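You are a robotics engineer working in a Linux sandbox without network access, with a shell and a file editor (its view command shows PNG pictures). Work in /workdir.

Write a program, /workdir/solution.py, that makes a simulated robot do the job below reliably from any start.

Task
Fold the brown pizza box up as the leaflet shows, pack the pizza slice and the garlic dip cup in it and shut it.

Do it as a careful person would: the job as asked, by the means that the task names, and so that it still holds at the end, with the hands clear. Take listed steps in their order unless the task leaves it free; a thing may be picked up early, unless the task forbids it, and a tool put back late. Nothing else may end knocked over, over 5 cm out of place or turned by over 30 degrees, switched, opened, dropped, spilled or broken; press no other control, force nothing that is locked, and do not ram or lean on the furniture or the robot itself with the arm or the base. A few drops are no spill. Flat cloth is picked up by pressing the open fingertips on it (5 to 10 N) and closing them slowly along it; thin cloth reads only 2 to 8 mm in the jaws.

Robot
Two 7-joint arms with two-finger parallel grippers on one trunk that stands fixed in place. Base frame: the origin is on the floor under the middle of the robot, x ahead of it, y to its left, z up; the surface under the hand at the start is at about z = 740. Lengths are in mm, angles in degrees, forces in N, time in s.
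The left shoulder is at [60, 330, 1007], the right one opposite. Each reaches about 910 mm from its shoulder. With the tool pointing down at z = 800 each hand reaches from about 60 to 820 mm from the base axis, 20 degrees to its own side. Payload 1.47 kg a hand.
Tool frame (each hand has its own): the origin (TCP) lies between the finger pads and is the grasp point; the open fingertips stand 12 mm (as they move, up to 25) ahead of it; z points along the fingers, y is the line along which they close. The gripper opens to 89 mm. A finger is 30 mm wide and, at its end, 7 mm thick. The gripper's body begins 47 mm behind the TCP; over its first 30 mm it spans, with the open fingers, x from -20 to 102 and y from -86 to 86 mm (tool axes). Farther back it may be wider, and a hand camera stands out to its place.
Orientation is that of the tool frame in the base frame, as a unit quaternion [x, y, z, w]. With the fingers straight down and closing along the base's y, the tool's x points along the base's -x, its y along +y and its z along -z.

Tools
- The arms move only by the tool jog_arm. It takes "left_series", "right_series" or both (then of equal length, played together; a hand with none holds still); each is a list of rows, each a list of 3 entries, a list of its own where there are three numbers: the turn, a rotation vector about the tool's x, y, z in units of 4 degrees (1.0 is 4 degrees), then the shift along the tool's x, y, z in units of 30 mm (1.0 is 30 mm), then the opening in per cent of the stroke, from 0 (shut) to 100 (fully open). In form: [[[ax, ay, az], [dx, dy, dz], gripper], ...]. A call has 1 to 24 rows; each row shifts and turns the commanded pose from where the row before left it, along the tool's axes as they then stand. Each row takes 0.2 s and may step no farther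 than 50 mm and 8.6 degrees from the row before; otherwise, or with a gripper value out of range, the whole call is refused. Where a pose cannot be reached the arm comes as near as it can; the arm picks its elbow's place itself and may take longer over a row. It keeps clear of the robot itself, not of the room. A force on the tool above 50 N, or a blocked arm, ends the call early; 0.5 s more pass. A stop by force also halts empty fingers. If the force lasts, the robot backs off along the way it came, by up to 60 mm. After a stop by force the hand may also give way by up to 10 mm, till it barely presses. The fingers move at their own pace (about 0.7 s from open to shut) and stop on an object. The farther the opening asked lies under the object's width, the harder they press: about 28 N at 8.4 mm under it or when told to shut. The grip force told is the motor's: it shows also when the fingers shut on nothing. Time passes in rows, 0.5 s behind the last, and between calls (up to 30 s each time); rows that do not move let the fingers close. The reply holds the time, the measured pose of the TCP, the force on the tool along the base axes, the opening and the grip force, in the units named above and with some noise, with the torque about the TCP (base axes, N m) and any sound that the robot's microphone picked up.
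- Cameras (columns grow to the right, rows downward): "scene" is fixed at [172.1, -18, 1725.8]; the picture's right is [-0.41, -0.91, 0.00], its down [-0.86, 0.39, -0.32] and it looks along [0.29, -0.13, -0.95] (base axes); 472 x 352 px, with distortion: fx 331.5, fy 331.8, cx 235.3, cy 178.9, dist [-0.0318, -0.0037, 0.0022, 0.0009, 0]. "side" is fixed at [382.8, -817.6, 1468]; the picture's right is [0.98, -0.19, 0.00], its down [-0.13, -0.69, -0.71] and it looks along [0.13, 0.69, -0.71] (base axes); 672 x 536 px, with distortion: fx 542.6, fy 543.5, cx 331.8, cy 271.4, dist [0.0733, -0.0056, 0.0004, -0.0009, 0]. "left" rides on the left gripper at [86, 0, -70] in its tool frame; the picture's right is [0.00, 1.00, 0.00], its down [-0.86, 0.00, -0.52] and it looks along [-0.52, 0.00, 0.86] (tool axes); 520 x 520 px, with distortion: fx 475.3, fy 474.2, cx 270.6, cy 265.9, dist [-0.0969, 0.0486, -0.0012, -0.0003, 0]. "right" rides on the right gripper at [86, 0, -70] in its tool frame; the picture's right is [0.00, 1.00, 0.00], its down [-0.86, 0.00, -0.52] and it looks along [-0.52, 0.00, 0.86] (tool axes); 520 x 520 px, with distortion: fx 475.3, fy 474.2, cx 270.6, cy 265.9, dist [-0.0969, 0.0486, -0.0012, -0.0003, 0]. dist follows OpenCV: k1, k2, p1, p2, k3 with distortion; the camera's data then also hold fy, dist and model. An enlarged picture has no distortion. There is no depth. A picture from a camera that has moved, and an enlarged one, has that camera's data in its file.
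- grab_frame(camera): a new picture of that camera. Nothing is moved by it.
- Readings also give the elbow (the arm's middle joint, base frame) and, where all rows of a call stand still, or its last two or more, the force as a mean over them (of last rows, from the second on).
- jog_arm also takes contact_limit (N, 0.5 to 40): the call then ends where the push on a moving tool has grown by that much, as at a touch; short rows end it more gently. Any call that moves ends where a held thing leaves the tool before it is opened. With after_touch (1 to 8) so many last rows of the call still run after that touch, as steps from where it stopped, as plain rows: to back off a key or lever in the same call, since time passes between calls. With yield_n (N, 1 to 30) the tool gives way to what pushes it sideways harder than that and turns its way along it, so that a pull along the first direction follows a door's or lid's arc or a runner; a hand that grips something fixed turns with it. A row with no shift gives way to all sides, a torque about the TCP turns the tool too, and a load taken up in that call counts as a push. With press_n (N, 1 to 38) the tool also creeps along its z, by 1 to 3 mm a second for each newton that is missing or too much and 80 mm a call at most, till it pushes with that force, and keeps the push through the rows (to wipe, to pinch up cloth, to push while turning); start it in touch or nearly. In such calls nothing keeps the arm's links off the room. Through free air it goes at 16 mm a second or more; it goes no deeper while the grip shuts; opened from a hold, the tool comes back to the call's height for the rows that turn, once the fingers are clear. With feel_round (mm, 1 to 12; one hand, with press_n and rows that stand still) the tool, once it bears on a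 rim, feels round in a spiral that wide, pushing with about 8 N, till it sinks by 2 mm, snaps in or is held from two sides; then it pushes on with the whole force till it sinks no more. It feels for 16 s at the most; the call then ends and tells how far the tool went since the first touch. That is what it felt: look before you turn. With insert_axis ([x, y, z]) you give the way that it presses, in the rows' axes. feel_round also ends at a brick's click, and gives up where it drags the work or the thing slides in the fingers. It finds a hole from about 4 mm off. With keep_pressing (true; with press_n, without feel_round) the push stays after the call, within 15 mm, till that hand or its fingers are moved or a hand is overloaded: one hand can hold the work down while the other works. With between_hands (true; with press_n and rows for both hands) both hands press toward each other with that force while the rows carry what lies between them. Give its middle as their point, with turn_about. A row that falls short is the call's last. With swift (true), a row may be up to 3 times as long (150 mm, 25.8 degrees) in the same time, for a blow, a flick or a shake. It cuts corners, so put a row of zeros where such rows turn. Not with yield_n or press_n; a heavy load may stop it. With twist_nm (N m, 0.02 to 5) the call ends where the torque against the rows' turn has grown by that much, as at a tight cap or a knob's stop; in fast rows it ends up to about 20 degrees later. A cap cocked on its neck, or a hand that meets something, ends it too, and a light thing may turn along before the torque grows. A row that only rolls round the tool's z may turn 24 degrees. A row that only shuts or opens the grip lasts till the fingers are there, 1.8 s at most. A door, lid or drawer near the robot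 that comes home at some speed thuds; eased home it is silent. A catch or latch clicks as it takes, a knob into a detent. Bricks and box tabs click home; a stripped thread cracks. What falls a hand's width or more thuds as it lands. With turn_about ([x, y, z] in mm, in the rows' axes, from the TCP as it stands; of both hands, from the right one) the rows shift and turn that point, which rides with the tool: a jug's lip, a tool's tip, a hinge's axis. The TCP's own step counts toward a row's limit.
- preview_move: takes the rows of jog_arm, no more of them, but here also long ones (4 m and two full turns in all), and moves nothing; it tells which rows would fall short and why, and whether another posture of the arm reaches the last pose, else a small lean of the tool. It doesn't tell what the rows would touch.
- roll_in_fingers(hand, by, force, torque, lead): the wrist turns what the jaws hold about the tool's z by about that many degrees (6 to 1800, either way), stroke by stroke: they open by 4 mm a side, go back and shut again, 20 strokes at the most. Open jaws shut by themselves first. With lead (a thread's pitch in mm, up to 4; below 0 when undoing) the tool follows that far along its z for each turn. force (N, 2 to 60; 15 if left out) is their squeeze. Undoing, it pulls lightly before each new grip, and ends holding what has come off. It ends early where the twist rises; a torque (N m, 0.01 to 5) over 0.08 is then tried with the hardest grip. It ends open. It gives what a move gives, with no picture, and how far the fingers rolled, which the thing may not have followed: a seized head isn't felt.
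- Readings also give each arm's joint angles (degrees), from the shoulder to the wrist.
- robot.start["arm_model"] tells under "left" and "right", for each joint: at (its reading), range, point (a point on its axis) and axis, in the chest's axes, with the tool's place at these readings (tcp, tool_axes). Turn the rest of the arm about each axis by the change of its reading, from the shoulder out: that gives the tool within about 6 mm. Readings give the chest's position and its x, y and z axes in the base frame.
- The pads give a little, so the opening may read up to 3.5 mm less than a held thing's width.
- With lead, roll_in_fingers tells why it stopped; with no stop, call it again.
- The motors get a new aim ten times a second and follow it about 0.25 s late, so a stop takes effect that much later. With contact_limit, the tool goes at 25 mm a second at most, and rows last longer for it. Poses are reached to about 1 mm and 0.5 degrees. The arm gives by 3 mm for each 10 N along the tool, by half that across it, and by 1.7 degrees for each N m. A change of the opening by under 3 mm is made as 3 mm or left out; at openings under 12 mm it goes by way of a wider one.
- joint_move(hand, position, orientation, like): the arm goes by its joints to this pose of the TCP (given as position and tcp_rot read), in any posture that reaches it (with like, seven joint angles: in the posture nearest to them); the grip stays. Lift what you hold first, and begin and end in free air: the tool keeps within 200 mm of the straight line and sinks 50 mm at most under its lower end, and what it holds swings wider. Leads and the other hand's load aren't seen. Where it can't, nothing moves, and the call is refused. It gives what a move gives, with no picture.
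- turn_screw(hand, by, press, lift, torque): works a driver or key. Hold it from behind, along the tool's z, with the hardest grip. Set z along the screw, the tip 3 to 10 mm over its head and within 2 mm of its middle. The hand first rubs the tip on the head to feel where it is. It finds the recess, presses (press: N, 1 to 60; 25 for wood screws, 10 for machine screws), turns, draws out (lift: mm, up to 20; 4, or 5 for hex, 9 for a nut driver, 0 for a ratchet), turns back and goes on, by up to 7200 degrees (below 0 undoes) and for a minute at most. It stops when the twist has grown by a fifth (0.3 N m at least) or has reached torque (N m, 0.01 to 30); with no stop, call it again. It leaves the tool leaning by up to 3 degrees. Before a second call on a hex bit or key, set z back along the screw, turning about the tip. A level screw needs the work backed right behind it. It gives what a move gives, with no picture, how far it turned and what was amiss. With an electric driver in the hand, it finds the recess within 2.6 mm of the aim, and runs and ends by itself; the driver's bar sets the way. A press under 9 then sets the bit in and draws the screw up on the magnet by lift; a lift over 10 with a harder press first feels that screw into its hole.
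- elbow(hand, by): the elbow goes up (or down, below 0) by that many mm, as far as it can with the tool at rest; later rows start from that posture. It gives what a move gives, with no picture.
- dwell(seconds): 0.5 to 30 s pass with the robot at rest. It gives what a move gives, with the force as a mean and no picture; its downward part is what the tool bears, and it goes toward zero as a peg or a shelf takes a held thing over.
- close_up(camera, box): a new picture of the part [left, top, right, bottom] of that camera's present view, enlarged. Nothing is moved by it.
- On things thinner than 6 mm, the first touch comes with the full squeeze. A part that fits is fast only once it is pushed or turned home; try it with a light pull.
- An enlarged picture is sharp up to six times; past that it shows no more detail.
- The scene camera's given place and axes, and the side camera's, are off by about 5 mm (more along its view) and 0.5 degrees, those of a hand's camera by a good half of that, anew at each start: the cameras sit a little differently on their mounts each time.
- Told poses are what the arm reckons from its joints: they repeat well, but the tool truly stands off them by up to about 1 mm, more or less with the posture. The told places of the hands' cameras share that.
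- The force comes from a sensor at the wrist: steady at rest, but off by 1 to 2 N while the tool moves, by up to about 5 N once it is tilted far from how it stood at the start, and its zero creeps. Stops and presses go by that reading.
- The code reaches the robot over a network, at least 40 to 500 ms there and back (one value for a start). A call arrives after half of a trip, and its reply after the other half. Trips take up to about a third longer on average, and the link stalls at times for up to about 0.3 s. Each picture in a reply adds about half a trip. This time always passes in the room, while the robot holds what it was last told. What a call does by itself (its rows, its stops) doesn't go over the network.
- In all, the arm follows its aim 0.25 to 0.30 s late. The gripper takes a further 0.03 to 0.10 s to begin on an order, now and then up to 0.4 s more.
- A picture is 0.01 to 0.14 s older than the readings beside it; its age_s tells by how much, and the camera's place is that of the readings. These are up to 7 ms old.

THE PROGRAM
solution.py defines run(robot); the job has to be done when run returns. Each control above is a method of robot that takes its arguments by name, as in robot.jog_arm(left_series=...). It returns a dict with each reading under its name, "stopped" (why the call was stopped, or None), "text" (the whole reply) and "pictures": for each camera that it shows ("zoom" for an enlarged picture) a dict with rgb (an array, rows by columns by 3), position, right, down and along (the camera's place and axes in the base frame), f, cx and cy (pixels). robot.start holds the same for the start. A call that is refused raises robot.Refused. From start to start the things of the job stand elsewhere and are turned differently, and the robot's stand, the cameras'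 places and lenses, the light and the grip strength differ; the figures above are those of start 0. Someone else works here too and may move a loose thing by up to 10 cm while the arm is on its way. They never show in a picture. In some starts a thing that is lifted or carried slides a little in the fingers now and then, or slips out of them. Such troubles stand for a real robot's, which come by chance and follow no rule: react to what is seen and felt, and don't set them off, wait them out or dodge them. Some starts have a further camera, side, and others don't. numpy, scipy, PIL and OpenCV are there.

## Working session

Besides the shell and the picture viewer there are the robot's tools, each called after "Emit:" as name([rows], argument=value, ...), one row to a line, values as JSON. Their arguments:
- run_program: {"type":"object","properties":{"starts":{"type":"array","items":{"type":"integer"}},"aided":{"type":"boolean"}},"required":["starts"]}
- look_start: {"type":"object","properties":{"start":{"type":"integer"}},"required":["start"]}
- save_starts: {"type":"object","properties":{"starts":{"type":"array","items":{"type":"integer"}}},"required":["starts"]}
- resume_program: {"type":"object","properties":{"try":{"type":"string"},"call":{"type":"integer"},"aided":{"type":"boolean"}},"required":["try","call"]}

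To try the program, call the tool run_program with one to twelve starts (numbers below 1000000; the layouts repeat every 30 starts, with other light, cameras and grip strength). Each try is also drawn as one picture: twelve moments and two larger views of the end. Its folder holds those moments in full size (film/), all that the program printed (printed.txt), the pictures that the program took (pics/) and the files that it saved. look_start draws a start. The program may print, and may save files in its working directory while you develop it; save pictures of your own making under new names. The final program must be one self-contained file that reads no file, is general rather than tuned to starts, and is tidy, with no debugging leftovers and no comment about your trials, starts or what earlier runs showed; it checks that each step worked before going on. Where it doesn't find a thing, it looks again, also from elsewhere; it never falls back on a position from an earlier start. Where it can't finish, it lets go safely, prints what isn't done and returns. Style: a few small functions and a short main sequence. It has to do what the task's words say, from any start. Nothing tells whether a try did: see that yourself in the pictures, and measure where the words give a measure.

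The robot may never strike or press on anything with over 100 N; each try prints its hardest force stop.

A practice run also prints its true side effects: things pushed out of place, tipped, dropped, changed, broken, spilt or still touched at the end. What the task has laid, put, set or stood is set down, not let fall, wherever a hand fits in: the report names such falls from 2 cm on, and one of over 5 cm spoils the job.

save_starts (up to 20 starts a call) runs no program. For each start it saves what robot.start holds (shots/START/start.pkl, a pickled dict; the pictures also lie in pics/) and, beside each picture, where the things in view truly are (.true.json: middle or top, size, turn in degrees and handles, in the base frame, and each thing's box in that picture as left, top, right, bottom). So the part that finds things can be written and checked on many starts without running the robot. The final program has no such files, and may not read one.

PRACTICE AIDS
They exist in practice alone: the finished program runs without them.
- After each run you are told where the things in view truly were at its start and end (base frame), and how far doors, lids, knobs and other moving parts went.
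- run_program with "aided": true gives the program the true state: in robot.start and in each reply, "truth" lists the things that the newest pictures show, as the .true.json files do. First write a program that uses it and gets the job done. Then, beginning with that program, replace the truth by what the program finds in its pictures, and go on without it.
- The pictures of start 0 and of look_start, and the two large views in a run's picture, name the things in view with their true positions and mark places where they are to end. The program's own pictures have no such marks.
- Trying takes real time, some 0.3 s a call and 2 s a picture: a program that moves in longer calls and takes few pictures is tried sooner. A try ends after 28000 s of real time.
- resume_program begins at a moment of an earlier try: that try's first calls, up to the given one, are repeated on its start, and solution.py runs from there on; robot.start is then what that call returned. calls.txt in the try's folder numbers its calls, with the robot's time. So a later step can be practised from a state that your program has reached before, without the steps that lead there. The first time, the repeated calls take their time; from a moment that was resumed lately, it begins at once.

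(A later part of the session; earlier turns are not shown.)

```bash
cd /workdir && ls && cat dev/lib.py
```

```text
__pycache__
dev
lg.sh
mk.sh
pics
runs
shots
solution.py
start0
summ.py
import numpy as np, cv2
from scipy.spatial.transform import Rotation as Rot
np.set_printoptions(precision=1,suppress=True,linewidth=200)
_log=open('log.txt','w')
def print(*a): _log.write(' '.join(map(str,a))+'\n'); _log.flush()
A=lambda *a: np.array(a,float)
X,Y,Z=np.eye(3)
HANDS=('left','right')
def cs(deg): return np.cos(np.radians(deg)),np.sin(np.radians(deg))
def unit(v): v=np.asarray(v,float); return v/np.linalg.norm(v)
def axes(z,x):
    z=unit(z); x=unit(np.asarray(x,float)-z*(np.asarray(x,float)@z)); return np.c_[x,np.cross(z,x),z]
def rot(axis,deg): return Rot.from_rotvec(unit(axis)*np.radians(deg)).as_matrix()
def pose(p,R=np.eye(3)):
    T=np.eye(4); T[:3,:3]=R; T[:3,3]=p; return T
def about(point,axis,deg):
    R=rot(axis,deg); return pose(np.asarray(point,float)-R@np.asarray(point,float),R)
inv=np.linalg.inv
def between(T0,T1,t):
    w=Rot.from_matrix(T0[:3,:3].T@T1[:3,:3]).as_rotvec()
    return pose(T0[:3,3]+t*(T1[:3,3]-T0[:3,3]),T0[:3,:3]@Rot.from_rotvec(w*t).as_matrix())
def gap(T0,T1):
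    return np.linalg.norm(T1[:3,3]-T0[:3,3]),np.degrees(Rot.from_matrix(T0[:3,:3].T@T1[:3,:3]).magnitude())
STROKE=88.8
def reach(w): return float(np.interp(w/STROKE,[0,.12,.25,.5,.75,1],[24.3,25,25.2,23.7,19.4,12.5]))
def facing(x,lean=0):
    """fingers down, camera toward x, body leaning away from the camera's side"""
    c,s=cs(lean); return axes(unit(x)*s-Z*c,x)
def finger(p,R,w,side=None,corner=0):
    """waypoint with a fingertip at p: pad edge of the finger lying toward side"""
    return pose(np.asarray(p,float)-R@tip_of(R,w,side,corner),R),w
def tip_of(R,w,side=None,corner=0):
    return A(15*corner,0 if side is None else np.sign(R[:,1]@side)*w/2,reach(w))
class Bot:
    def __init__(s,robot):
        s.robot=robot; s.r=robot.start; s.B=np.eye(4); s.things={}; s.n=0
        s.cmd={h:s.meas(h) for h in HANDS}
        s.w={h:float(np.clip(s.r[h+'_grip_width'],0,STROKE)) for h in HANDS}
        s.note(s.r); s.n=0
    def note(s,r):
        s.r={**s.r,**r}; s.n+=1
        for l in r.get('text','').split('\n'):
            if any(k in l for k in('sound','heard','short','click','microph','thud')): print('   >>',l[:200])
        t=r.get('truth') or []
        if isinstance(t,dict): t=t.get('things',[])
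        for x in t: s.things[x['name'].replace('brown pizza box ','')]=x
        s.fresh=[x['name'].replace('brown pizza box ','') for x in t]
        return r
    def meas(s,h): return pose(s.r[h+'_position'],Rot.from_quat(s.r[h+'_tcp_rot']).as_matrix())
    def local(s,h): return inv(s.B)@s.cmd[h]
    def mlocal(s,h): return inv(s.B)@s.meas(h)
    def force(s,h): return s.B[:3,:3].T@np.array(s.r[h+'_wrist_force'])
    def true_box(s):
        b=s.things['brown pizza box']; s.B=pose([b['centre'][0],b['centre'][1],740],rot(Z,b['yaw']-180)); return s.B
    def move(s,step=40,turn=8,**kw):
        """each hand: list of waypoints (pose in the box frame, opening in mm)"""
        ways={h:kw.pop(h) for h in HANDS if h in kw}
        legs={h:[] for h in ways}
        for h,way in ways.items():
            T0,w0=s.cmd[h],s.w[h]
            for T,w in way:
                T=s.B@T; d,a=gap(T0,T); n=max(1,int(np.ceil(max(d/step,a/turn)-1e-6)))
                legs[h]+=[(between(T0,T,i/n),w0+(w-w0)*i/n) for i in range(1,n+1)]; T0,w0=T,w
        N=max(map(len,legs.values()))
        for leg in legs.values(): leg+=leg[-1:]*(N-len(leg))
        for i in range(0,N,24):
            rows={}
            for h,leg in legs.items():
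                part=leg[i:i+24]; steps=[inv(a)@T for a,(T,_) in zip([s.cmd[h]]+[T for T,_ in part],part)]
                rows[h+'_series']=[[(np.degrees(Rot.from_matrix(D[:3,:3]).as_rotvec())/4).tolist(),(D[:3,3]/30).tolist(),float(np.clip(100*w/STROKE,0,100))] for D,(_,w) in zip(steps,part)]
            r=s.note(s.robot.jog_arm(**rows,**kw))
            for h,leg in legs.items():
                s.cmd[h],s.w[h]=leg[i:i+24][-1]
                if r['stopped'] or 'press_n' in kw or 'yield_n' in kw: s.cmd[h]=s.meas(h)
            if r['stopped']:
                if 'changed by as much' not in r['stopped']: print('   stopped:',r['stopped'])
                break
        return r
    def go(s,h,*way,**kw): return s.move(**{h:way},**kw)
    def here(s,h,d=(0,0,0),w=None): return pose(d)@s.local(h),s.w[h] if w is None else w
    def nudge(s,h,d,**kw): return s.go(h,s.here(h,d),**kw)
    def wait(s,t): return s.note(s.robot.dwell(seconds=t))
    def show(s,tag='',hands=HANDS):
        o=f"{tag:12s}"
        for h in hands:
            e=s.B[:3,:3].T@(s.meas(h)[:3,3]-s.cmd[h][:3,3])
            o+=f" {h[0].upper()} p{s.mlocal(h)[:3,3]} e{e} a{gap(s.meas(h),s.cmd[h])[1]:.1f} F{s.force(h)} g{s.r[h+'_grip_width']:.1f}"
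        print(o)
    def angles(s):
        ab={'right side':'Rs','left side':'Ls','right front ear':'Rfe','left front ear':'Lfe','front wall':'fw','wall top':'wt','inner wall':'iw','right back ear':'Rbe','left back ear':'Lbe','back wall':'bw','lid':'lid','right lid wing':'Rw','left lid wing':'Lw'}
        return ' '.join(f"{ab.get(n,n)}={s.things[n]['now']:.0f}" for n in list(ab)+[n for n in s.fresh if n not in ab] if n in s.fresh and 'now' in s.things[n] and abs(s.things[n]['now'])>0.5)
    def state(s,tag='',cam=None):
        if cam: s.note({**s.r,**s.robot.grab_frame(camera=cam)})
        b=s.things.get('brown pizza box'); c=inv(s.B)@np.r_[b['centre'],1]
        yaw=(b['yaw']-180-np.degrees(np.arctan2(s.B[1,0],s.B[0,0]))+180)%360-180
        print(f"{tag:12s} #{s.n} t={s.r['time_s']} box{c[:3]} yaw{yaw:.0f} tilt{b['tilt']} {'' if 'brown pizza box' in s.fresh else '(stale)'} | {s.angles()}")
    def snap(s,cam,name,centre=(0,0,20),size=200):
        s.cams=getattr(s,'cams',dict(s.robot.start.get('pictures') or {}))
        c=s.cams.get(cam)
        if c is None or cam in HANDS: c=s.cams[cam]=s.note({**s.r,**s.robot.grab_frame(camera=cam)})['pictures'][cam]
        if cam in('scene','side'):
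            d=(s.B@np.r_[centre,1])[:3]-c['position']; z=d@c['along']; u=c['cx']+c['f']*(d@c['right'])/z; v=c['cy']+c['f']*(d@c['down'])/z; w=size*c['f']/z
            H,W=c['rgb'].shape[:2]
            c=s.note({**s.r,**s.robot.close_up(camera=cam,box=[int(max(0,u-w)),int(max(0,v-.8*w)),int(min(W,u+w)),int(min(H,v+.8*w))])})['pictures']['zoom']
        cv2.imwrite(f'snap_{s.n:03d}{name}.png',c['rgb'][:,:,::-1])
        s.state(name)
MODEL={'left': {'at': [45.38, -10.21, -17.0, 116.02, -3.09, 73.77, -150.45], 'point': [[60.0, 330.0, 0.0], [60.0, 330.0, 0.0], [23.5, 367.0, 288.4], [69.2, 342.6, 297.3], [376.3, 173.6, 275.9], [376.3, 173.6, 275.9], [442.4, 136.2, 178.9]], 'axis': [[0.0, 0.0, -1.0], [0.7118, 0.7024, 0.0], [0.1245, -0.1261, -0.9842], [0.4785, 0.8765, -0.0518], [-0.8357, 0.4728, 0.2794], [0.4924, 0.8704, 0.0], [-0.0001, 0.0, 1.0]], 'tcp': [442.4, 136.2, 29.1]}, 'right': {'at': [83.37, -27.51, -49.19, 118.7, -20.81, 80.67, -138.89], 'point': [[60.0, -330.0, 0.0], [60.0, -330.0, 0.0], [44.4, -464.4, 259.9], [87.4, -438.8, 275.7], [368.9, -229.6, 292.1], [368.9, -229.6, 292.1], [426.4, -179.7, 195.1]], 'axis': [[0.0, 0.0, 1.0], [-0.9933, 0.1154, 0.0], [-0.0533, -0.4588, 0.8869], [-0.5717, 0.7423, 0.3496], [0.7438, 0.6487, -0.1611], [-0.6575, 0.7535, -0.0011], [0.0015, -0.0002, -1.0]], 'tcp': [426.6, -179.7, 45.3]}}
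def compliance(b,h,point):
    """3x3 give (mm/N, box frame) of a point (box frame) on the hand"""
    m=MODEL[h]; q=b.r[h+'_joint angles']; T=np.eye(4); cols=[]; p=(b.B@np.r_[point,1])[:3]
    for i in range(7):
        o=A(*m['point'][i])+A(0,0,1007); a=unit(m['axis'][i])
        cols.append(np.cross(T[:3,:3]@a,p-(T@np.r_[o,1])[:3])); T=T@about(o,a,q[i]-m['at'][i])
    J=np.array(cols).T; M=b.meas(h); z=M[:3,2]; r=p-M[:3,3]
    C=J@np.diag([.3,.9,1.6,1,0,1.8,3.2])@J.T*1e-6+.127*np.eye(3)+.116*np.outer(z,z)+19e-6*((r@r)*np.eye(3)-np.outer(r,r))
    return b.B[:3,:3].T@C@b.B[:3,:3]
```

```bash
cd /workdir && cat dev/steps.py && cat mk.sh lg.sh
```

```text
INWARD={'left':-Y,'right':Y}
def push(b,h,tip,shift,force):
    """move the tool's point tip by shift and bring the force on it to force"""
    now=(b.mlocal(h)@np.r_[tip,1])[:3]
    b.nudge(h,shift-compliance(b,h,now)@(force-b.force(h)),step=3)
def hold(b,h,x,y,N,w=44,lean=40):
    R=facing(INWARD[h],lean); tip=tip_of(R,w,None,-1)
    b.go(h,finger([x,y,75],R,w,None,-1),finger([x,y,10],R,w,None,-1))
    F0=b.force(h)
    b.nudge(h,-20*Z,step=3,contact_limit=3)
    for k in range(4):
        F=b.force(h)-F0
        if abs(N-F[2])<3 and np.hypot(*F[:2])<2.5: break
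        push(b,h,tip,0*Z,F0+Z*min(N,F[2]+16))
    b.show(f'hold{F0}',[h])
    b.go(h,*[b.here(h)]*3,press_n=N,keep_pressing=True,insert_axis=(-R[2]).tolist()); b.show('keep',[h])
def let_go(b,h):
    tip=(b.mlocal(h)@A(-15,0,22,1))[:3]; d=compliance(b,h,tip)@b.force(h); b.show(f'letgo{d}',[h])
    b.nudge(h,d+2*Z,step=3); b.show('letgo',[h]); b.nudge(h,20*Z); b.cmd[h]=b.meas(h); b.nudge(h,55*Z)
def lift(b,h,o,out,L,R,N,top):
    """raise a flat flap, hinged at o, by the grip of a pad on its edge"""
    o=A(*o); R=rot(np.cross(out,Z),-2)@R; tip=tip_of(R,STROKE,out,-1)
    at=lambda y,z,w=STROKE: finger(o+out*y+Z*z,R,w,out,-1)
    height=lambda: (b.mlocal(h)@np.r_[tip,1])[2]
    b.go(h,at(L+6,75),at(L+6,6)); F0=b.force(h)
    b.nudge(h,-12*Z,step=2,contact_limit=2); z0=height()
    b.nudge(h,-7*out-Z,step=3)
    for k in range(4):
        if (b.force(h)-F0)@out>N-1: break
        push(b,h,tip,-out,F0+N*out+2*Z)
    print(f' lift z0={z0:.1f} F0={F0} F={b.force(h)-F0}')
    for k in range(9):
        th=np.degrees(np.arcsin(np.clip((height()-z0)/L,0,1)))
        if th>top: break
        (c0,s0),(c,s)=cs(th),cs(th+8*min(1,70/L)); ft=min(240,18*(th+8))/L
        push(b,h,tip,L*((c-c0)*out+(s-s0)*Z),F0+(N*c+ft*s)*out+(N*s-ft*c)*Z)
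        print(f"  z={height()-z0:.1f} F={b.force(h)-F0} {b.angles()}")
        if (b.force(h)-F0)@out<2: break
    return at
def arc(a,L,r):
    c,s=cs(a)
    return (L*c+1.3*s-2,np.clip(L*s-9,2,r)) if a<=90 else (r*c+1.3*s-2,1.3+r*s-1.3*c)
def fold_side(b,sx):
    h='right'; at=lift(b,h,(86.5*sx,-25,0),sx*X,48.5,facing(Y,42),12,30)
    b.nudge(h,24*sx*X-5*Z,step=4); b.state('released'); b.true_box(); b.show('holder',['left'])
    b.go(h,at(55,2),*[at(*arc(a,48.5,40)) for a in [*range(15,135,9),140]],step=6); b.show('bent',[h]); b.state()
    for a in(148,154,160,166):
        b.go(h,at(*arc(a,48.5,40)),step=3); b.wait(1); b.show(f'bent{a}',[h]); b.state()
        if b.things['right side' if sx<0 else 'left side']['now']>149: break
    b.wait(3); b.show('bent',[h]); b.state()
    b.go(h,*[at(*arc(a,48.5,40)) for a in range(140,70,-15)],at(20,70),step=12); b.state('side')
def sides(b):
    b.move(left=[(pose([0,200,220],facing(-Y)),36)],right=[(pose([0,-150,220],facing(Y)),STROKE)])
    hold(b,'left',0,35,32,w=36,lean=42)
    for sx in(-1,1): b.true_box(); fold_side(b,sx)
    b.nudge('right',A(0,-60,40)); let_go(b,'left'); b.state('sides')
def fold_ear(b,h,sx,sy,bend):
    R=facing(INWARD[h],25); o=A(86.5*sx,88.5*sy,0); u=-sx*X; v=sy*Y
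    def at(a,w,z=36,r=35,clear=0):
        c,s=cs(a); back=5*np.clip((100-a)/20,0,1); t=1.3+clear
        return finger(o+u*(r*s-t*c-back)+v*(r*c+t*s)+Z*z,R,w,u,1)
    w=35*cs(bend)[1]+2.6; wide=lambda a: np.interp(a,[0,70,100,bend],[30,60,60,w])
    b.go(h,at(-65,30,85,r=45),at(-65,30,r=45))
    b.go(h,*[at(a,wide(a)) for a in np.linspace(-50,bend,20)],step=7); b.wait(3); b.show('ear',[h]); b.state()
    b.go(h,*[at(a,wide(a)) for a in np.linspace(bend-15,70,5)],at(70,60,85),step=12); b.state('ear')
def front_ears(b):
    b.true_box(); b.nudge('left',A(0,80,30)); hold(b,'right',0,-40,30,lean=45)
    for sx in(-1,1): b.true_box(); fold_ear(b,'left',sx,1,146)
    b.snap('left','ears')
def front_wall(b):
    h='left'; b.true_box(); R=facing(X,20)
    b.go(h,(pose([0,170,130],R),STROKE))
    at0=lift(b,h,(-14,143,0),Y,50,R,11,46); at=lambda y,*k: at0(y-51.5,*k)
    b.go(h,at(92,36),at(106,22),at(106,3),step=10); b.state('released'); b.true_box()
    b.go(h,*[at0(53*cs(a)[0]-4,max(3,53*cs(a)[1]-12)) for a in range(14,51,6)],at0(18,26,60),at0(4,16,30),step=6); b.show('54',[h]); b.state()
    mid=lambda a,w=0: finger([-14,91.5+48.5*cs(a)[0],16+46*cs(a)[1]],R,w,None,-1)
    b.go(h,*[mid(0)]*4); b.show('grip',[h]); b.state()
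    for a0 in(0,30,60):
        b.go(h,*[mid(a) for a in range(a0+6,a0+31,6)],step=6); b.show(f'{a0+30}',[h]); b.state()
    b.wait(3); b.show('up',[h]); b.snap('left','fwup')
    b.go(h,*[b.here(h,w=STROKE)]*3); b.nudge(h,A(0,10,50)); b.state('fw rel')
def roll(b):
    h='left'; b.true_box(); R0=facing(X,20); TH=12
    def at(a):
        r=np.interp(a,[60,120,160],[32,39,44])
        (c1,s1),(c,s)=cs(np.clip(a-13,0,96)),cs(a); tilt=np.interp(a,[90,158],[-15,TH])
        y=91.5-6*s1-r*s+1.3*c+5*np.clip((100-a)/20,0,1); z=49.8+6*c1+r*c+1.3*s
        ct,st=cs(tilt); w=42 if a<90 else np.clip((94-y)*ct+max(0,(50-z)*st),9,46)
        return finger([-14,y,z],rot(X,tilt)@R0,w,-Y,-1)
    R=rot(X,-15)@R0; p=lambda y,z: finger([-14,y,z],R,42,-Y,-1)
    b.go(h,p(180,115),p(180,62)); b.go(h,p(150,62),p(125,75),at(0),step=8)
    b.go(h,*[at(a) for a in range(10,131,10)],step=7); b.show('130',[h]); b.state()
    for a in(145,158):
        b.go(h,at(a),step=4); b.show(f'{a}',[h]); b.state()
    ct,st=cs(TH); g=b.w[h]
    for k in range(6):
        w=b.w[h]-4; g2=max(w+2,b.r[h+'_grip_width']-4)
        b.go(h,*[b.here(h,A(0,ct,st)*(g-g2)/2,w)]*3); b.show(f'w{w:.0f}',[h]); b.state(); g=g2
    b.go(h,*[b.here(h,w=35)]*3); b.state('open'); b.nudge(h,60*Z)
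    R=facing(X,10); p=lambda z: finger([-14,88.5,z],R,0,None,-1)
    b.go(h,p(70),p(70),p(70),p(58)); b.nudge(h,-12*Z,step=2,contact_limit=3); b.show('top',[h]); b.state()
    for k in range(4):
        b.nudge(h,-2.5*Z); b.wait(1.5); b.show('top',[h]); b.state()
    b.nudge(h,80*Z); b.wait(2); b.snap('left','rolled')
def back_ears(b):
    b.true_box(); let_go(b,'right'); b.nudge('right',A(0,-90,20))
    b.go('left',(pose([0,110,140],facing(-Y,42)),44)); b.state('',cam='left'); b.true_box(); hold(b,'left',0,40,25,lean=45)
    for sx in(-1,1): b.true_box(); fold_ear(b,'right',sx,-1,152)
    b.snap('right','bears')
def crease(b,o,out,L,R,r,bend,w=STROKE):
    h='right'; at=lift(b,h,o,out,L,R,12,30)
    b.nudge(h,24*out-5*Z,step=4); b.state('released'); b.true_box(); b.show('holder',['left'])
    b.go(h,at(L+7,2),*[at(*arc(a,L,r),np.interp(a,[30,80],[STROKE,w])) for a in [*range(15,bend-4,9),bend]],step=6); b.wait(4); b.show('bent',[h]); b.state()
    b.go(h,*[at(*arc(a,L,r),w) for a in range(bend-15,50,-15)],at(35,70,w),step=12); b.state('creased')
def wings(b):
    b.true_box(); b.nudge('right',A(0,-160,10)); let_go(b,'left'); b.nudge('left',30*Z); b.state('',cam='right'); b.true_box()
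    b.go('left',finger([0,-178,110],facing(-Y,42),36,None,-1)); hold(b,'left',0,-178,32,w=36,lean=42)
    for sx in(-1,1): b.true_box(); crease(b,(83*sx,-240,0),sx*X,40,facing(Y,42),33,165)
    b.snap('right','wings')
def flap(b):
    b.true_box(); R=facing(X,20); b.go('right',(pose([0,-340,130],R),STROKE))
    crease(b,(-30,-312,0),-Y,41,R,33,115,30); b.snap('right','flap')
def along(a): return A(0,-cs(a)[0],cs(a)[1])
def on_lid(wall,lid,s,flap=0,r=0):
    a=wall+lid
    return A(0,-91.5,1.3)+48.5*along(wall)+s*along(a)+r*along(a+flap)+1.3*along(a+flap-90)
def grip_front(b):
    R=facing(X,20); p=lambda z,w: finger([-14,88.5,z],R,w,None,-1)
    b.go('left',p(120,40),p(15,40)); b.go('left',*[b.here('left',w=0)]*5); b.show('front',['left'])
def to_front(b):
    b.true_box(); let_go(b,'left'); b.go('left',(pose([0,70,130],facing(-Y,42)),40)); b.state('',cam='left'); b.true_box()
    hold(b,'left',0,30,15,lean=45)
def back_wall(b):
    b.true_box()
    h='right'
    def at(a,w=0,up=0):
        f=np.interp(a,[0,50],[75,50]); p=on_lid(a,0,172,f,15+up)-1.3*along(a+f-90)
        return finger(p+0*X,rot(X,90-a-f)@facing(X,5),w,None,-1)
    b.go(h,at(0,40,60),at(0,40)); b.go(h,*[at(0)]*4); b.show('0',[h]); b.state()
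    for a0 in(0,30,60):
        b.go(h,*[at(a) for a in range(a0+5,a0+31,5)],step=14); b.show(f'{a0+30}'); b.state()
    b.wait(4); b.show('up'); b.state()
    b.go(h,*[at(a) for a in range(85,49,-5)],step=20); b.go(h,*[at(50,60)]*4,at(50,60,50)); b.nudge(h,A(0,-90,20)); b.snap('side','rest',(0,-60,100),250)
def shut(b):
    h='right'; b.true_box()
    def at(wall,lid,s,off=0):
        R=facing(Y,60-lid*.2); n=along(wall+lid-90)
        return finger(on_lid(wall,lid,s)+n*(off+15*abs(R[:,0]@n)),R,50)
    RL=facing(-Y,50); L=lambda p: finger(p,RL,50,None,1)
    let_go(b,'left'); b.go('left',L([0,135,110]),L([0,105,42]),L([0,94,42]))
    b.go(h,finger([0,-340,200],facing(Y,30),50),finger([0,-330,60],facing(Y,60),50),at(25,0,150,10))
    b.go(h,*[at(a,0,150) for a in range(30,86,5)],step=20); b.show('90'); b.state()
    b.go(h,at(88,0,50),step=15); b.show('low'); b.state()
    b.go(h,*[at(90,a,50) for a in range(10,71,5)],step=4); b.show('70'); b.state()
    RT=facing(-Y,30); tuck=lambda l,f,r=23,off=0: finger(on_lid(90,l,172,f,r)+off*along(90+l+f-90),RT,50,None,1)
    b.nudge('left',30*Y); b.state('free'); b.go('left',tuck(68,55,23,30),tuck(68,55,23,10))
    b.go('left',*[tuck(70,f) for f in(70,85,100,118)],step=4); b.show('tuck'); b.state()
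    for l in(75,79):
        b.move(left=[tuck(l,118,21)],right=[at(90,l+2,50)],step=4); b.show(f'in{l}'); b.state()
    b.nudge('left',A(0,20,8),step=5); b.show('out'); b.state()
    R=facing(-Y,35); top=lambda l,off=0: finger(on_lid(90,l,160)+off*Z,R,50,None,-1)
    b.go('left',b.here('left',A(0,10,50)),top(76,8))
    for l in(83,87,90):
        b.move(left=[top(l)],right=[at(90,l+2,50)],step=4); b.show(f'down{l}'); b.state()
    b.go('left',top(95),step=4,contact_limit=8); b.show('top'); b.state()
    b.go('left',b.here('left',-2*Z),step=4); b.wait(5); b.show('top'); b.state()
    b.nudge('left',30*Z,step=8); b.state('L off'); b.show(''); b.nudge(h,A(0,0,4)); b.state('R up'); b.show(''); b.nudge(h,A(0,-20,60)); b.state('R off');  b.wait(10); b.state(); b.wait(30); b.state()
    b.move(left=[b.here('left',A(0,100,80))],right=[b.here(h,A(0,-150,100))]); b.snap('side','end',(0,0,40),170)
def run(robot):
    b=Bot(robot); b.true_box()
    for f in STAGES: globals()[f](b)
#!/bin/bash
cd /workdir; { cat dev/lib.py dev/steps.py; python3 -c "import sys;print('STAGES=',sys.argv[1:])" "$@"; } > solution.py; python3 -m py_compile solution.py
#!/bin/bash
cd /workdir; d=$(ls -d runs/* | tail -${1:-1} | head -1); echo $d; cat $d/log.txt | sed -E 's/the force on the tool changed by as much as was asked; the commanded pose now.*/contact/; s/[RL]s=(89|9[01]) //g; s/[RL]fe=(89|9[01]) //g; s/ fw=(89|90) wt=8[0-9] iw=9[0-9]//; s/  +/ /g; s/lid flap/fl/' | cut -c1-330
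```

```bash
cd /workdir && cat dev/mock.py dev/kin.py dev/u.py dev/reach.py dev/mont.py; cat shots/1/*scene*.true.json 2>/dev/null | head -80; ls shots/1 shots/1/pics
```

```text
"""Kinematic stand-in for the robot: catches crashes, joint limits and near collisions."""
import sys,json,glob,pickle,runpy,os;sys.path.insert(0,'/workdir/dev')
from kin import *
H=('left','right')
class Refused(Exception): pass
class Mock:
    Refused=Refused
    def __init__(s,n):
        s.start=pickle.load(open(f'/workdir/shots/{n}/start.pkl','rb')); T={}
        for f in glob.glob(f'/workdir/shots/{n}/pics/*.true.json'):
            for t in json.load(open(f))['things']: T[t['name']]=t
        s.truth=s.start['truth']=list(T.values()); s.q={h:np.array(s.start[h+'_joint angles']) for h in H}
        s.cmd={h:K[h].fk(s.q[h]) for h in H}; s.g={h:100. for h in H}; s.t=0; s.n=0; s.hist=[]; s.short=[]
    def reply(s,text=''):
        s.n+=1; r={'stopped':None,'text':text,'time_s':round(s.t,1),'truth':s.truth,'pictures':{}}
        for h in H:
            T=K[h].fk(s.q[h]); r.update({h+'_position':T[:3,3].tolist(),h+'_tcp_rot':Rot.from_matrix(T[:3,:3]).as_quat().tolist(),h+'_wrist_force':[0,0,0],h+'_mean force':[0,0,0],h+'_torque':[0,0,0],h+'_grip_width':s.g[h]*.888,h+'_grip_force':0,h+'_joint angles':s.q[h].round(1).tolist()})
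        return r
    def jog_arm(s,left_series=None,right_series=None,**kw):
        S={h:v for h,v in zip(H,(left_series,right_series)) if v}; n=len(next(iter(S.values()))); assert 1<=n<=24 and all(len(v)==n for v in S.values()); txt=''
        for i in range(n):
            for h,v in S.items():
                a,d,g=v[i]; assert np.linalg.norm(a)*4<=8.6 or (abs(a[0])+abs(a[1])+np.linalg.norm(d)<1e-6 and abs(a[2])<=6); assert np.linalg.norm(d)*30<=50 and 0<=g<=100
                D=np.eye(4);D[:3,:3]=Rot.from_rotvec(np.radians(a)*4).as_matrix();D[:3,3]=np.array(d)*30; s.cmd[h]=s.cmd[h]@D; s.g[h]=g
                s.q[h],e=K[h].ik(s.cmd[h],s.q[h])
                if e>2: txt=f'{h} short by {e:.0f} q={s.q[h].round(0)}'
            s.t+=.2; s.hist.append((s.n+1,dict(s.q),dict(s.g)))
        s.t+=.5
        if txt: s.short.append((s.n+1,txt) if len(s.short)<2 else s.n+1)
        return s.reply(txt)
    def joint_move(s,hand,position,orientation,like=None):
        T=np.eye(4);T[:3,3]=position;T[:3,:3]=Rot.from_quat(orientation).as_matrix(); ref=np.array(like) if like else s.q[hand]
        Q=K[hand].solve(T); q,e=K[hand].ik(T,ref)
        if e<1: Q.append(q)
        if not Q: raise Refused('no way')
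        s.q[hand]=min(Q,key=lambda q:np.abs(q-ref).sum()); s.cmd[hand]=T; s.t+=2; s.hist.append((s.n+1,dict(s.q),dict(s.g))); return s.reply()
    def dwell(s,seconds): s.t+=seconds; return s.reply()
    def elbow(s,hand,by): return s.reply()
    def grab_frame(s,camera): s.n+=1; return {'text':'','stopped':None,'truth':s.truth,'pictures':{camera:s.start['pictures'][camera]}}
    def close_up(s,camera,box): s.n+=1; return {'text':'','stopped':None,'truth':s.truth,'pictures':{'zoom':s.start['pictures'][camera]}}
def boxpts(x,y,z,d=8):
    g=np.stack(np.meshgrid(*[np.linspace(a,b,max(2,int((b-a)/d)+2)) for a,b in(x,y,z)],indexing='ij'),-1); m=np.ones(g.shape[:3],bool); m[1:-1,1:-1,1:-1]=0; return g[m]
_t=np.linspace(0,2*np.pi,28); FIX=np.vstack([boxpts((-20,37),(-53,53),(-125,-47)),boxpts((75,112),(-22,22),(-105,-65)),boxpts((30,80),(-12,12),(-125,-100)),boxpts((-58,-30),(-15,15),(-122,-85))]+[np.c_[42*np.cos(_t),42*np.sin(_t),0*_t+z] for z in range(-270,-120,10)])
def handpts(T,g):
    w=g*.444; z=np.interp(g,[0,12,25,50,75,100],[24.3,25,25.2,23.7,19.4,12.5]); k=53+g*.33
    F=np.vstack([boxpts((-15,15),(w,w+6),(z-40,z),6),boxpts((-15,15),(w,(w+6+k)/2),(z-52,z-40)),boxpts((-15,15),(w,k),(-77,z-52))])
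    return np.vstack([FIX,F,F*[1,-1,1]])@T[:3,:3].T+T[:3,3]
def clearance(m):
    from scipy.spatial import cKDTree
    best={}
    for n,q,g in m.hist[::2]:
        P={}
        for h in H:
            T,J,_=K[h].fk(q[h],True); P[h]=handpts(T,g[h]); P[h+'a']=np.vstack([np.linspace(J[3],J[4],12),np.linspace(J[4],J[6],4)])
        t=cKDTree(P['left']); d=min(t.query(P['right'],distance_upper_bound=60)[0].min(),t.query(P['righta'])[0].min()-48,cKDTree(P['right']).query(P['lefta'])[0].min()-48,np.linalg.norm(P['lefta'][:,None]-P['righta'],axis=2).min()-96)
        best[n]=min(best.get(n,99),d)
    return {n:round(d) for n,d in best.items() if d<15}
if __name__=='__main__':
    os.makedirs('/tmp/mock',exist_ok=True); os.chdir('/tmp/mock')
    for n in sys.argv[1:]:
        m=Mock(int(n)); runpy.run_path('/workdir/solution.py')['run'](m); print('start',n,'calls',m.n,'time',round(m.t),'close',clearance(m) if not os.environ.get('FAST') else '','short',m.short)
import pickle,numpy as np
from scipy.spatial.transform import Rotation as Rot
from scipy.optimize import least_squares
np.set_printoptions(precision=1,suppress=True,linewidth=200)
_m=pickle.load(open('/workdir/shots/0/start.pkl','rb'))['arm_model']
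def rod(a,t):
    K=np.array([[0,-a[2],a[1]],[a[2],0,-a[0]],[-a[1],a[0],0]]); return np.eye(3)+np.sin(t)*K+(1-np.cos(t))*K@K
class Kin:
    def __init__(s,h):
        m=_m[h]; s.h=h; s.at=np.array(m['at']); s.rng=np.array(m['range']); s.pt=np.array(m['point'])+[0,0,1007]; s.ax=np.array(m['axis']); s.ax/=np.linalg.norm(s.ax,axis=1)[:,None]
        s.T0=np.eye(4); s.T0[:3,3]=np.array(m['tcp'])+[0,0,1007]; s.T0[:3,:3]=Rot.from_matrix(np.array(m['tool_axes']).T).as_matrix()
    def fk(s,q,full=False):
        R=np.eye(3);p=np.zeros(3);P=[];Ax=[]
        for i in range(7):
            P.append(R@s.pt[i]+p);Ax.append(R@s.ax[i])
            r=rod(s.ax[i],np.radians(q[i]-s.at[i])); p=R@(s.pt[i]-r@s.pt[i])+p; R=R@r
        T=np.eye(4);T[:3,:3]=R@s.T0[:3,:3];T[:3,3]=R@s.T0[:3,3]+p
        return (T,np.array(P),np.array(Ax)) if full else T
    def ik(s,T,q0,n=60,margin=2):
        q=np.array(q0,float)
        for _ in range(n):
            F,P,Ax=s.fk(q,True); e=np.r_[T[:3,3]-F[:3,3],200*Rot.from_matrix(T[:3,:3]@F[:3,:3].T).as_rotvec()]
            if np.linalg.norm(e)<0.2: break
            J=np.vstack([np.cross(Ax,F[:3,3]-P).T,200*Ax.T]); free=np.ones(7)
            for _ in range(3):
                Jf=J*free; d=np.degrees(Jf.T@np.linalg.solve(Jf@Jf.T+100*np.eye(6),e)); d*=min(1,15/max(abs(d).max(),1e-9))
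                bad=((q+d<s.rng[:,0]+margin)|(q+d>s.rng[:,1]-margin))&(free>0)
                if not bad.any(): break
                free[bad]=0
            q=np.clip(q+d,s.rng[:,0]+margin,s.rng[:,1]-margin)
        return q,np.linalg.norm(e)
    def solve(s,T,tries=12,seed=0):
        rng=np.random.default_rng(seed); out=[]
        for k in range(tries):
            q0=np.array([50,0,0,110,0,60,0.])+rng.normal(size=7)*[30,20,30,15,50,30,90]
            q,e=s.ik(T,np.clip(q0,s.rng[:,0]+5,s.rng[:,1]-5))
            if e<1: out.append(q)
        return out
K={h:Kin(h) for h in('left','right')}
import json,cv2,numpy as np,glob
def load(p):
    c=json.load(open(p[:-4]+'.json'))
    for k in('position','right','down','along'): c[k]=np.array(c[k],float)
    c['bgr']=cv2.imread(p); c['rgb']=c['bgr'][:,:,::-1].copy()
    return c
def proj(c,P):
    d=np.asarray(P,float)-c['position']
    z=d@c['along'];x=d@c['right']/z;y=d@c['down']/z
    if c.get('dist') is not None:
        k1,k2,p1,p2,k3=c['dist'];r=x*x+y*y;g=1+k1*r+k2*r*r+k3*r**3
        x,y=x*g+2*p1*x*y+p2*(r+2*x*x),y*g+p1*(r+2*y*y)+2*p2*x*y
    return np.stack([c['cx']+c['f']*x,c['cy']+c.get('fy',c['f'])*y],-1)
def ortho(c,o,ex,ey,xs,ys):
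    X,Y=np.meshgrid(xs,ys);P=np.asarray(o)+X[...,None]*np.asarray(ex)+Y[...,None]*np.asarray(ey)
    uv=proj(c,P).astype(np.float32)
    return cv2.remap(c['bgr'],uv[...,0],uv[...,1],cv2.INTER_CUBIC)
import sys,json,glob;sys.path.insert(0,'dev')
from kin import *
def things(n):
    T={}
    for f in glob.glob(f'/workdir/shots/{n}/pics/*.true.json'):
        for t in json.load(open(f))['things']: T[t['name']]=t
    return T
if __name__=='__main__':
  for n in range(30):
    T=things(n); b=T['brown pizza box']; a=np.radians(b['yaw']-180); R=np.array([[np.cos(a),-np.sin(a)],[np.sin(a),np.cos(a)]]); c=np.array(b['centre'][:2])
    loc=lambda k: (R.T@(np.array(T[k]['centre'][:2])-c)).round() if k in T else None
    w=lambda X,Y: c+R@[X,Y]
    lf=[k for k in T if 'leaf' in k]
    dl=lambda p: np.linalg.norm(p-[60,330]); dr=lambda p: np.linalg.norm(p-[60,-330])
    print(n,c,f"{b['yaw']-180:.0f}",'slice',loc('pizza slice'),(T['pizza slice']['yaw']-b['yaw'])%180 if 'pizza slice' in T else '','cup',loc('garlic dip cup'),'leaf',[(loc(k),round((T[k]['yaw']-b['yaw'])%360)) for k in lf],f"L:base {dl(w(0,0)):.0f} lid {dl(w(0,-200)):.0f} R:far {dr(w(135,0)):.0f} flap {dr(w(0,-353)):.0f}")
import sys,glob,cv2,numpy as np,os
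d=sorted(glob.glob('/workdir/runs/*'))[-1]
args=sys.argv[1:]
if args and args[0].startswith('runs/'): d='/workdir/'+args.pop(0)
W=int(os.environ.get('W',480)); C=int(os.environ.get('C',3))
fs=[f'{d}/snap_{a}.png' if not a.endswith('.png') else f'{d}/{a}' for a in args] if args else sorted(glob.glob(d+'/snap_*.png'))
ims=[]
for f in fs:
    i=cv2.imread(f); i=cv2.resize(i,(W,int(W*i.shape[0]/i.shape[1])),interpolation=cv2.INTER_AREA)
    i=(255*(i/255.)**0.75).astype(np.uint8)
    cv2.putText(i,os.path.basename(f)[:-4].replace('snap_',''),(4,16),0,0.55,(0,255,255),1); ims.append(i)
H=max(i.shape[0] for i in ims); ims=[np.pad(i,((0,H-i.shape[0]),(0,0),(0,0))) for i in ims]
C=min(C,len(ims))
while len(ims)%C: ims.append(np.zeros_like(ims[0]))
cv2.imwrite('/workdir/pics/m.png',np.vstack([np.hstack(ims[k:k+C]) for k in range(0,len(ims),C)]))
shots/1:
pics
start.pkl

shots/1/pics:
000_left.json
000_left.png
000_left.true.json
000_right.json
000_right.png
000_right.true.json
000_scene.json
000_scene.png
000_scene.true.json
000_side.json
000_side.png
000_side.true.json
```

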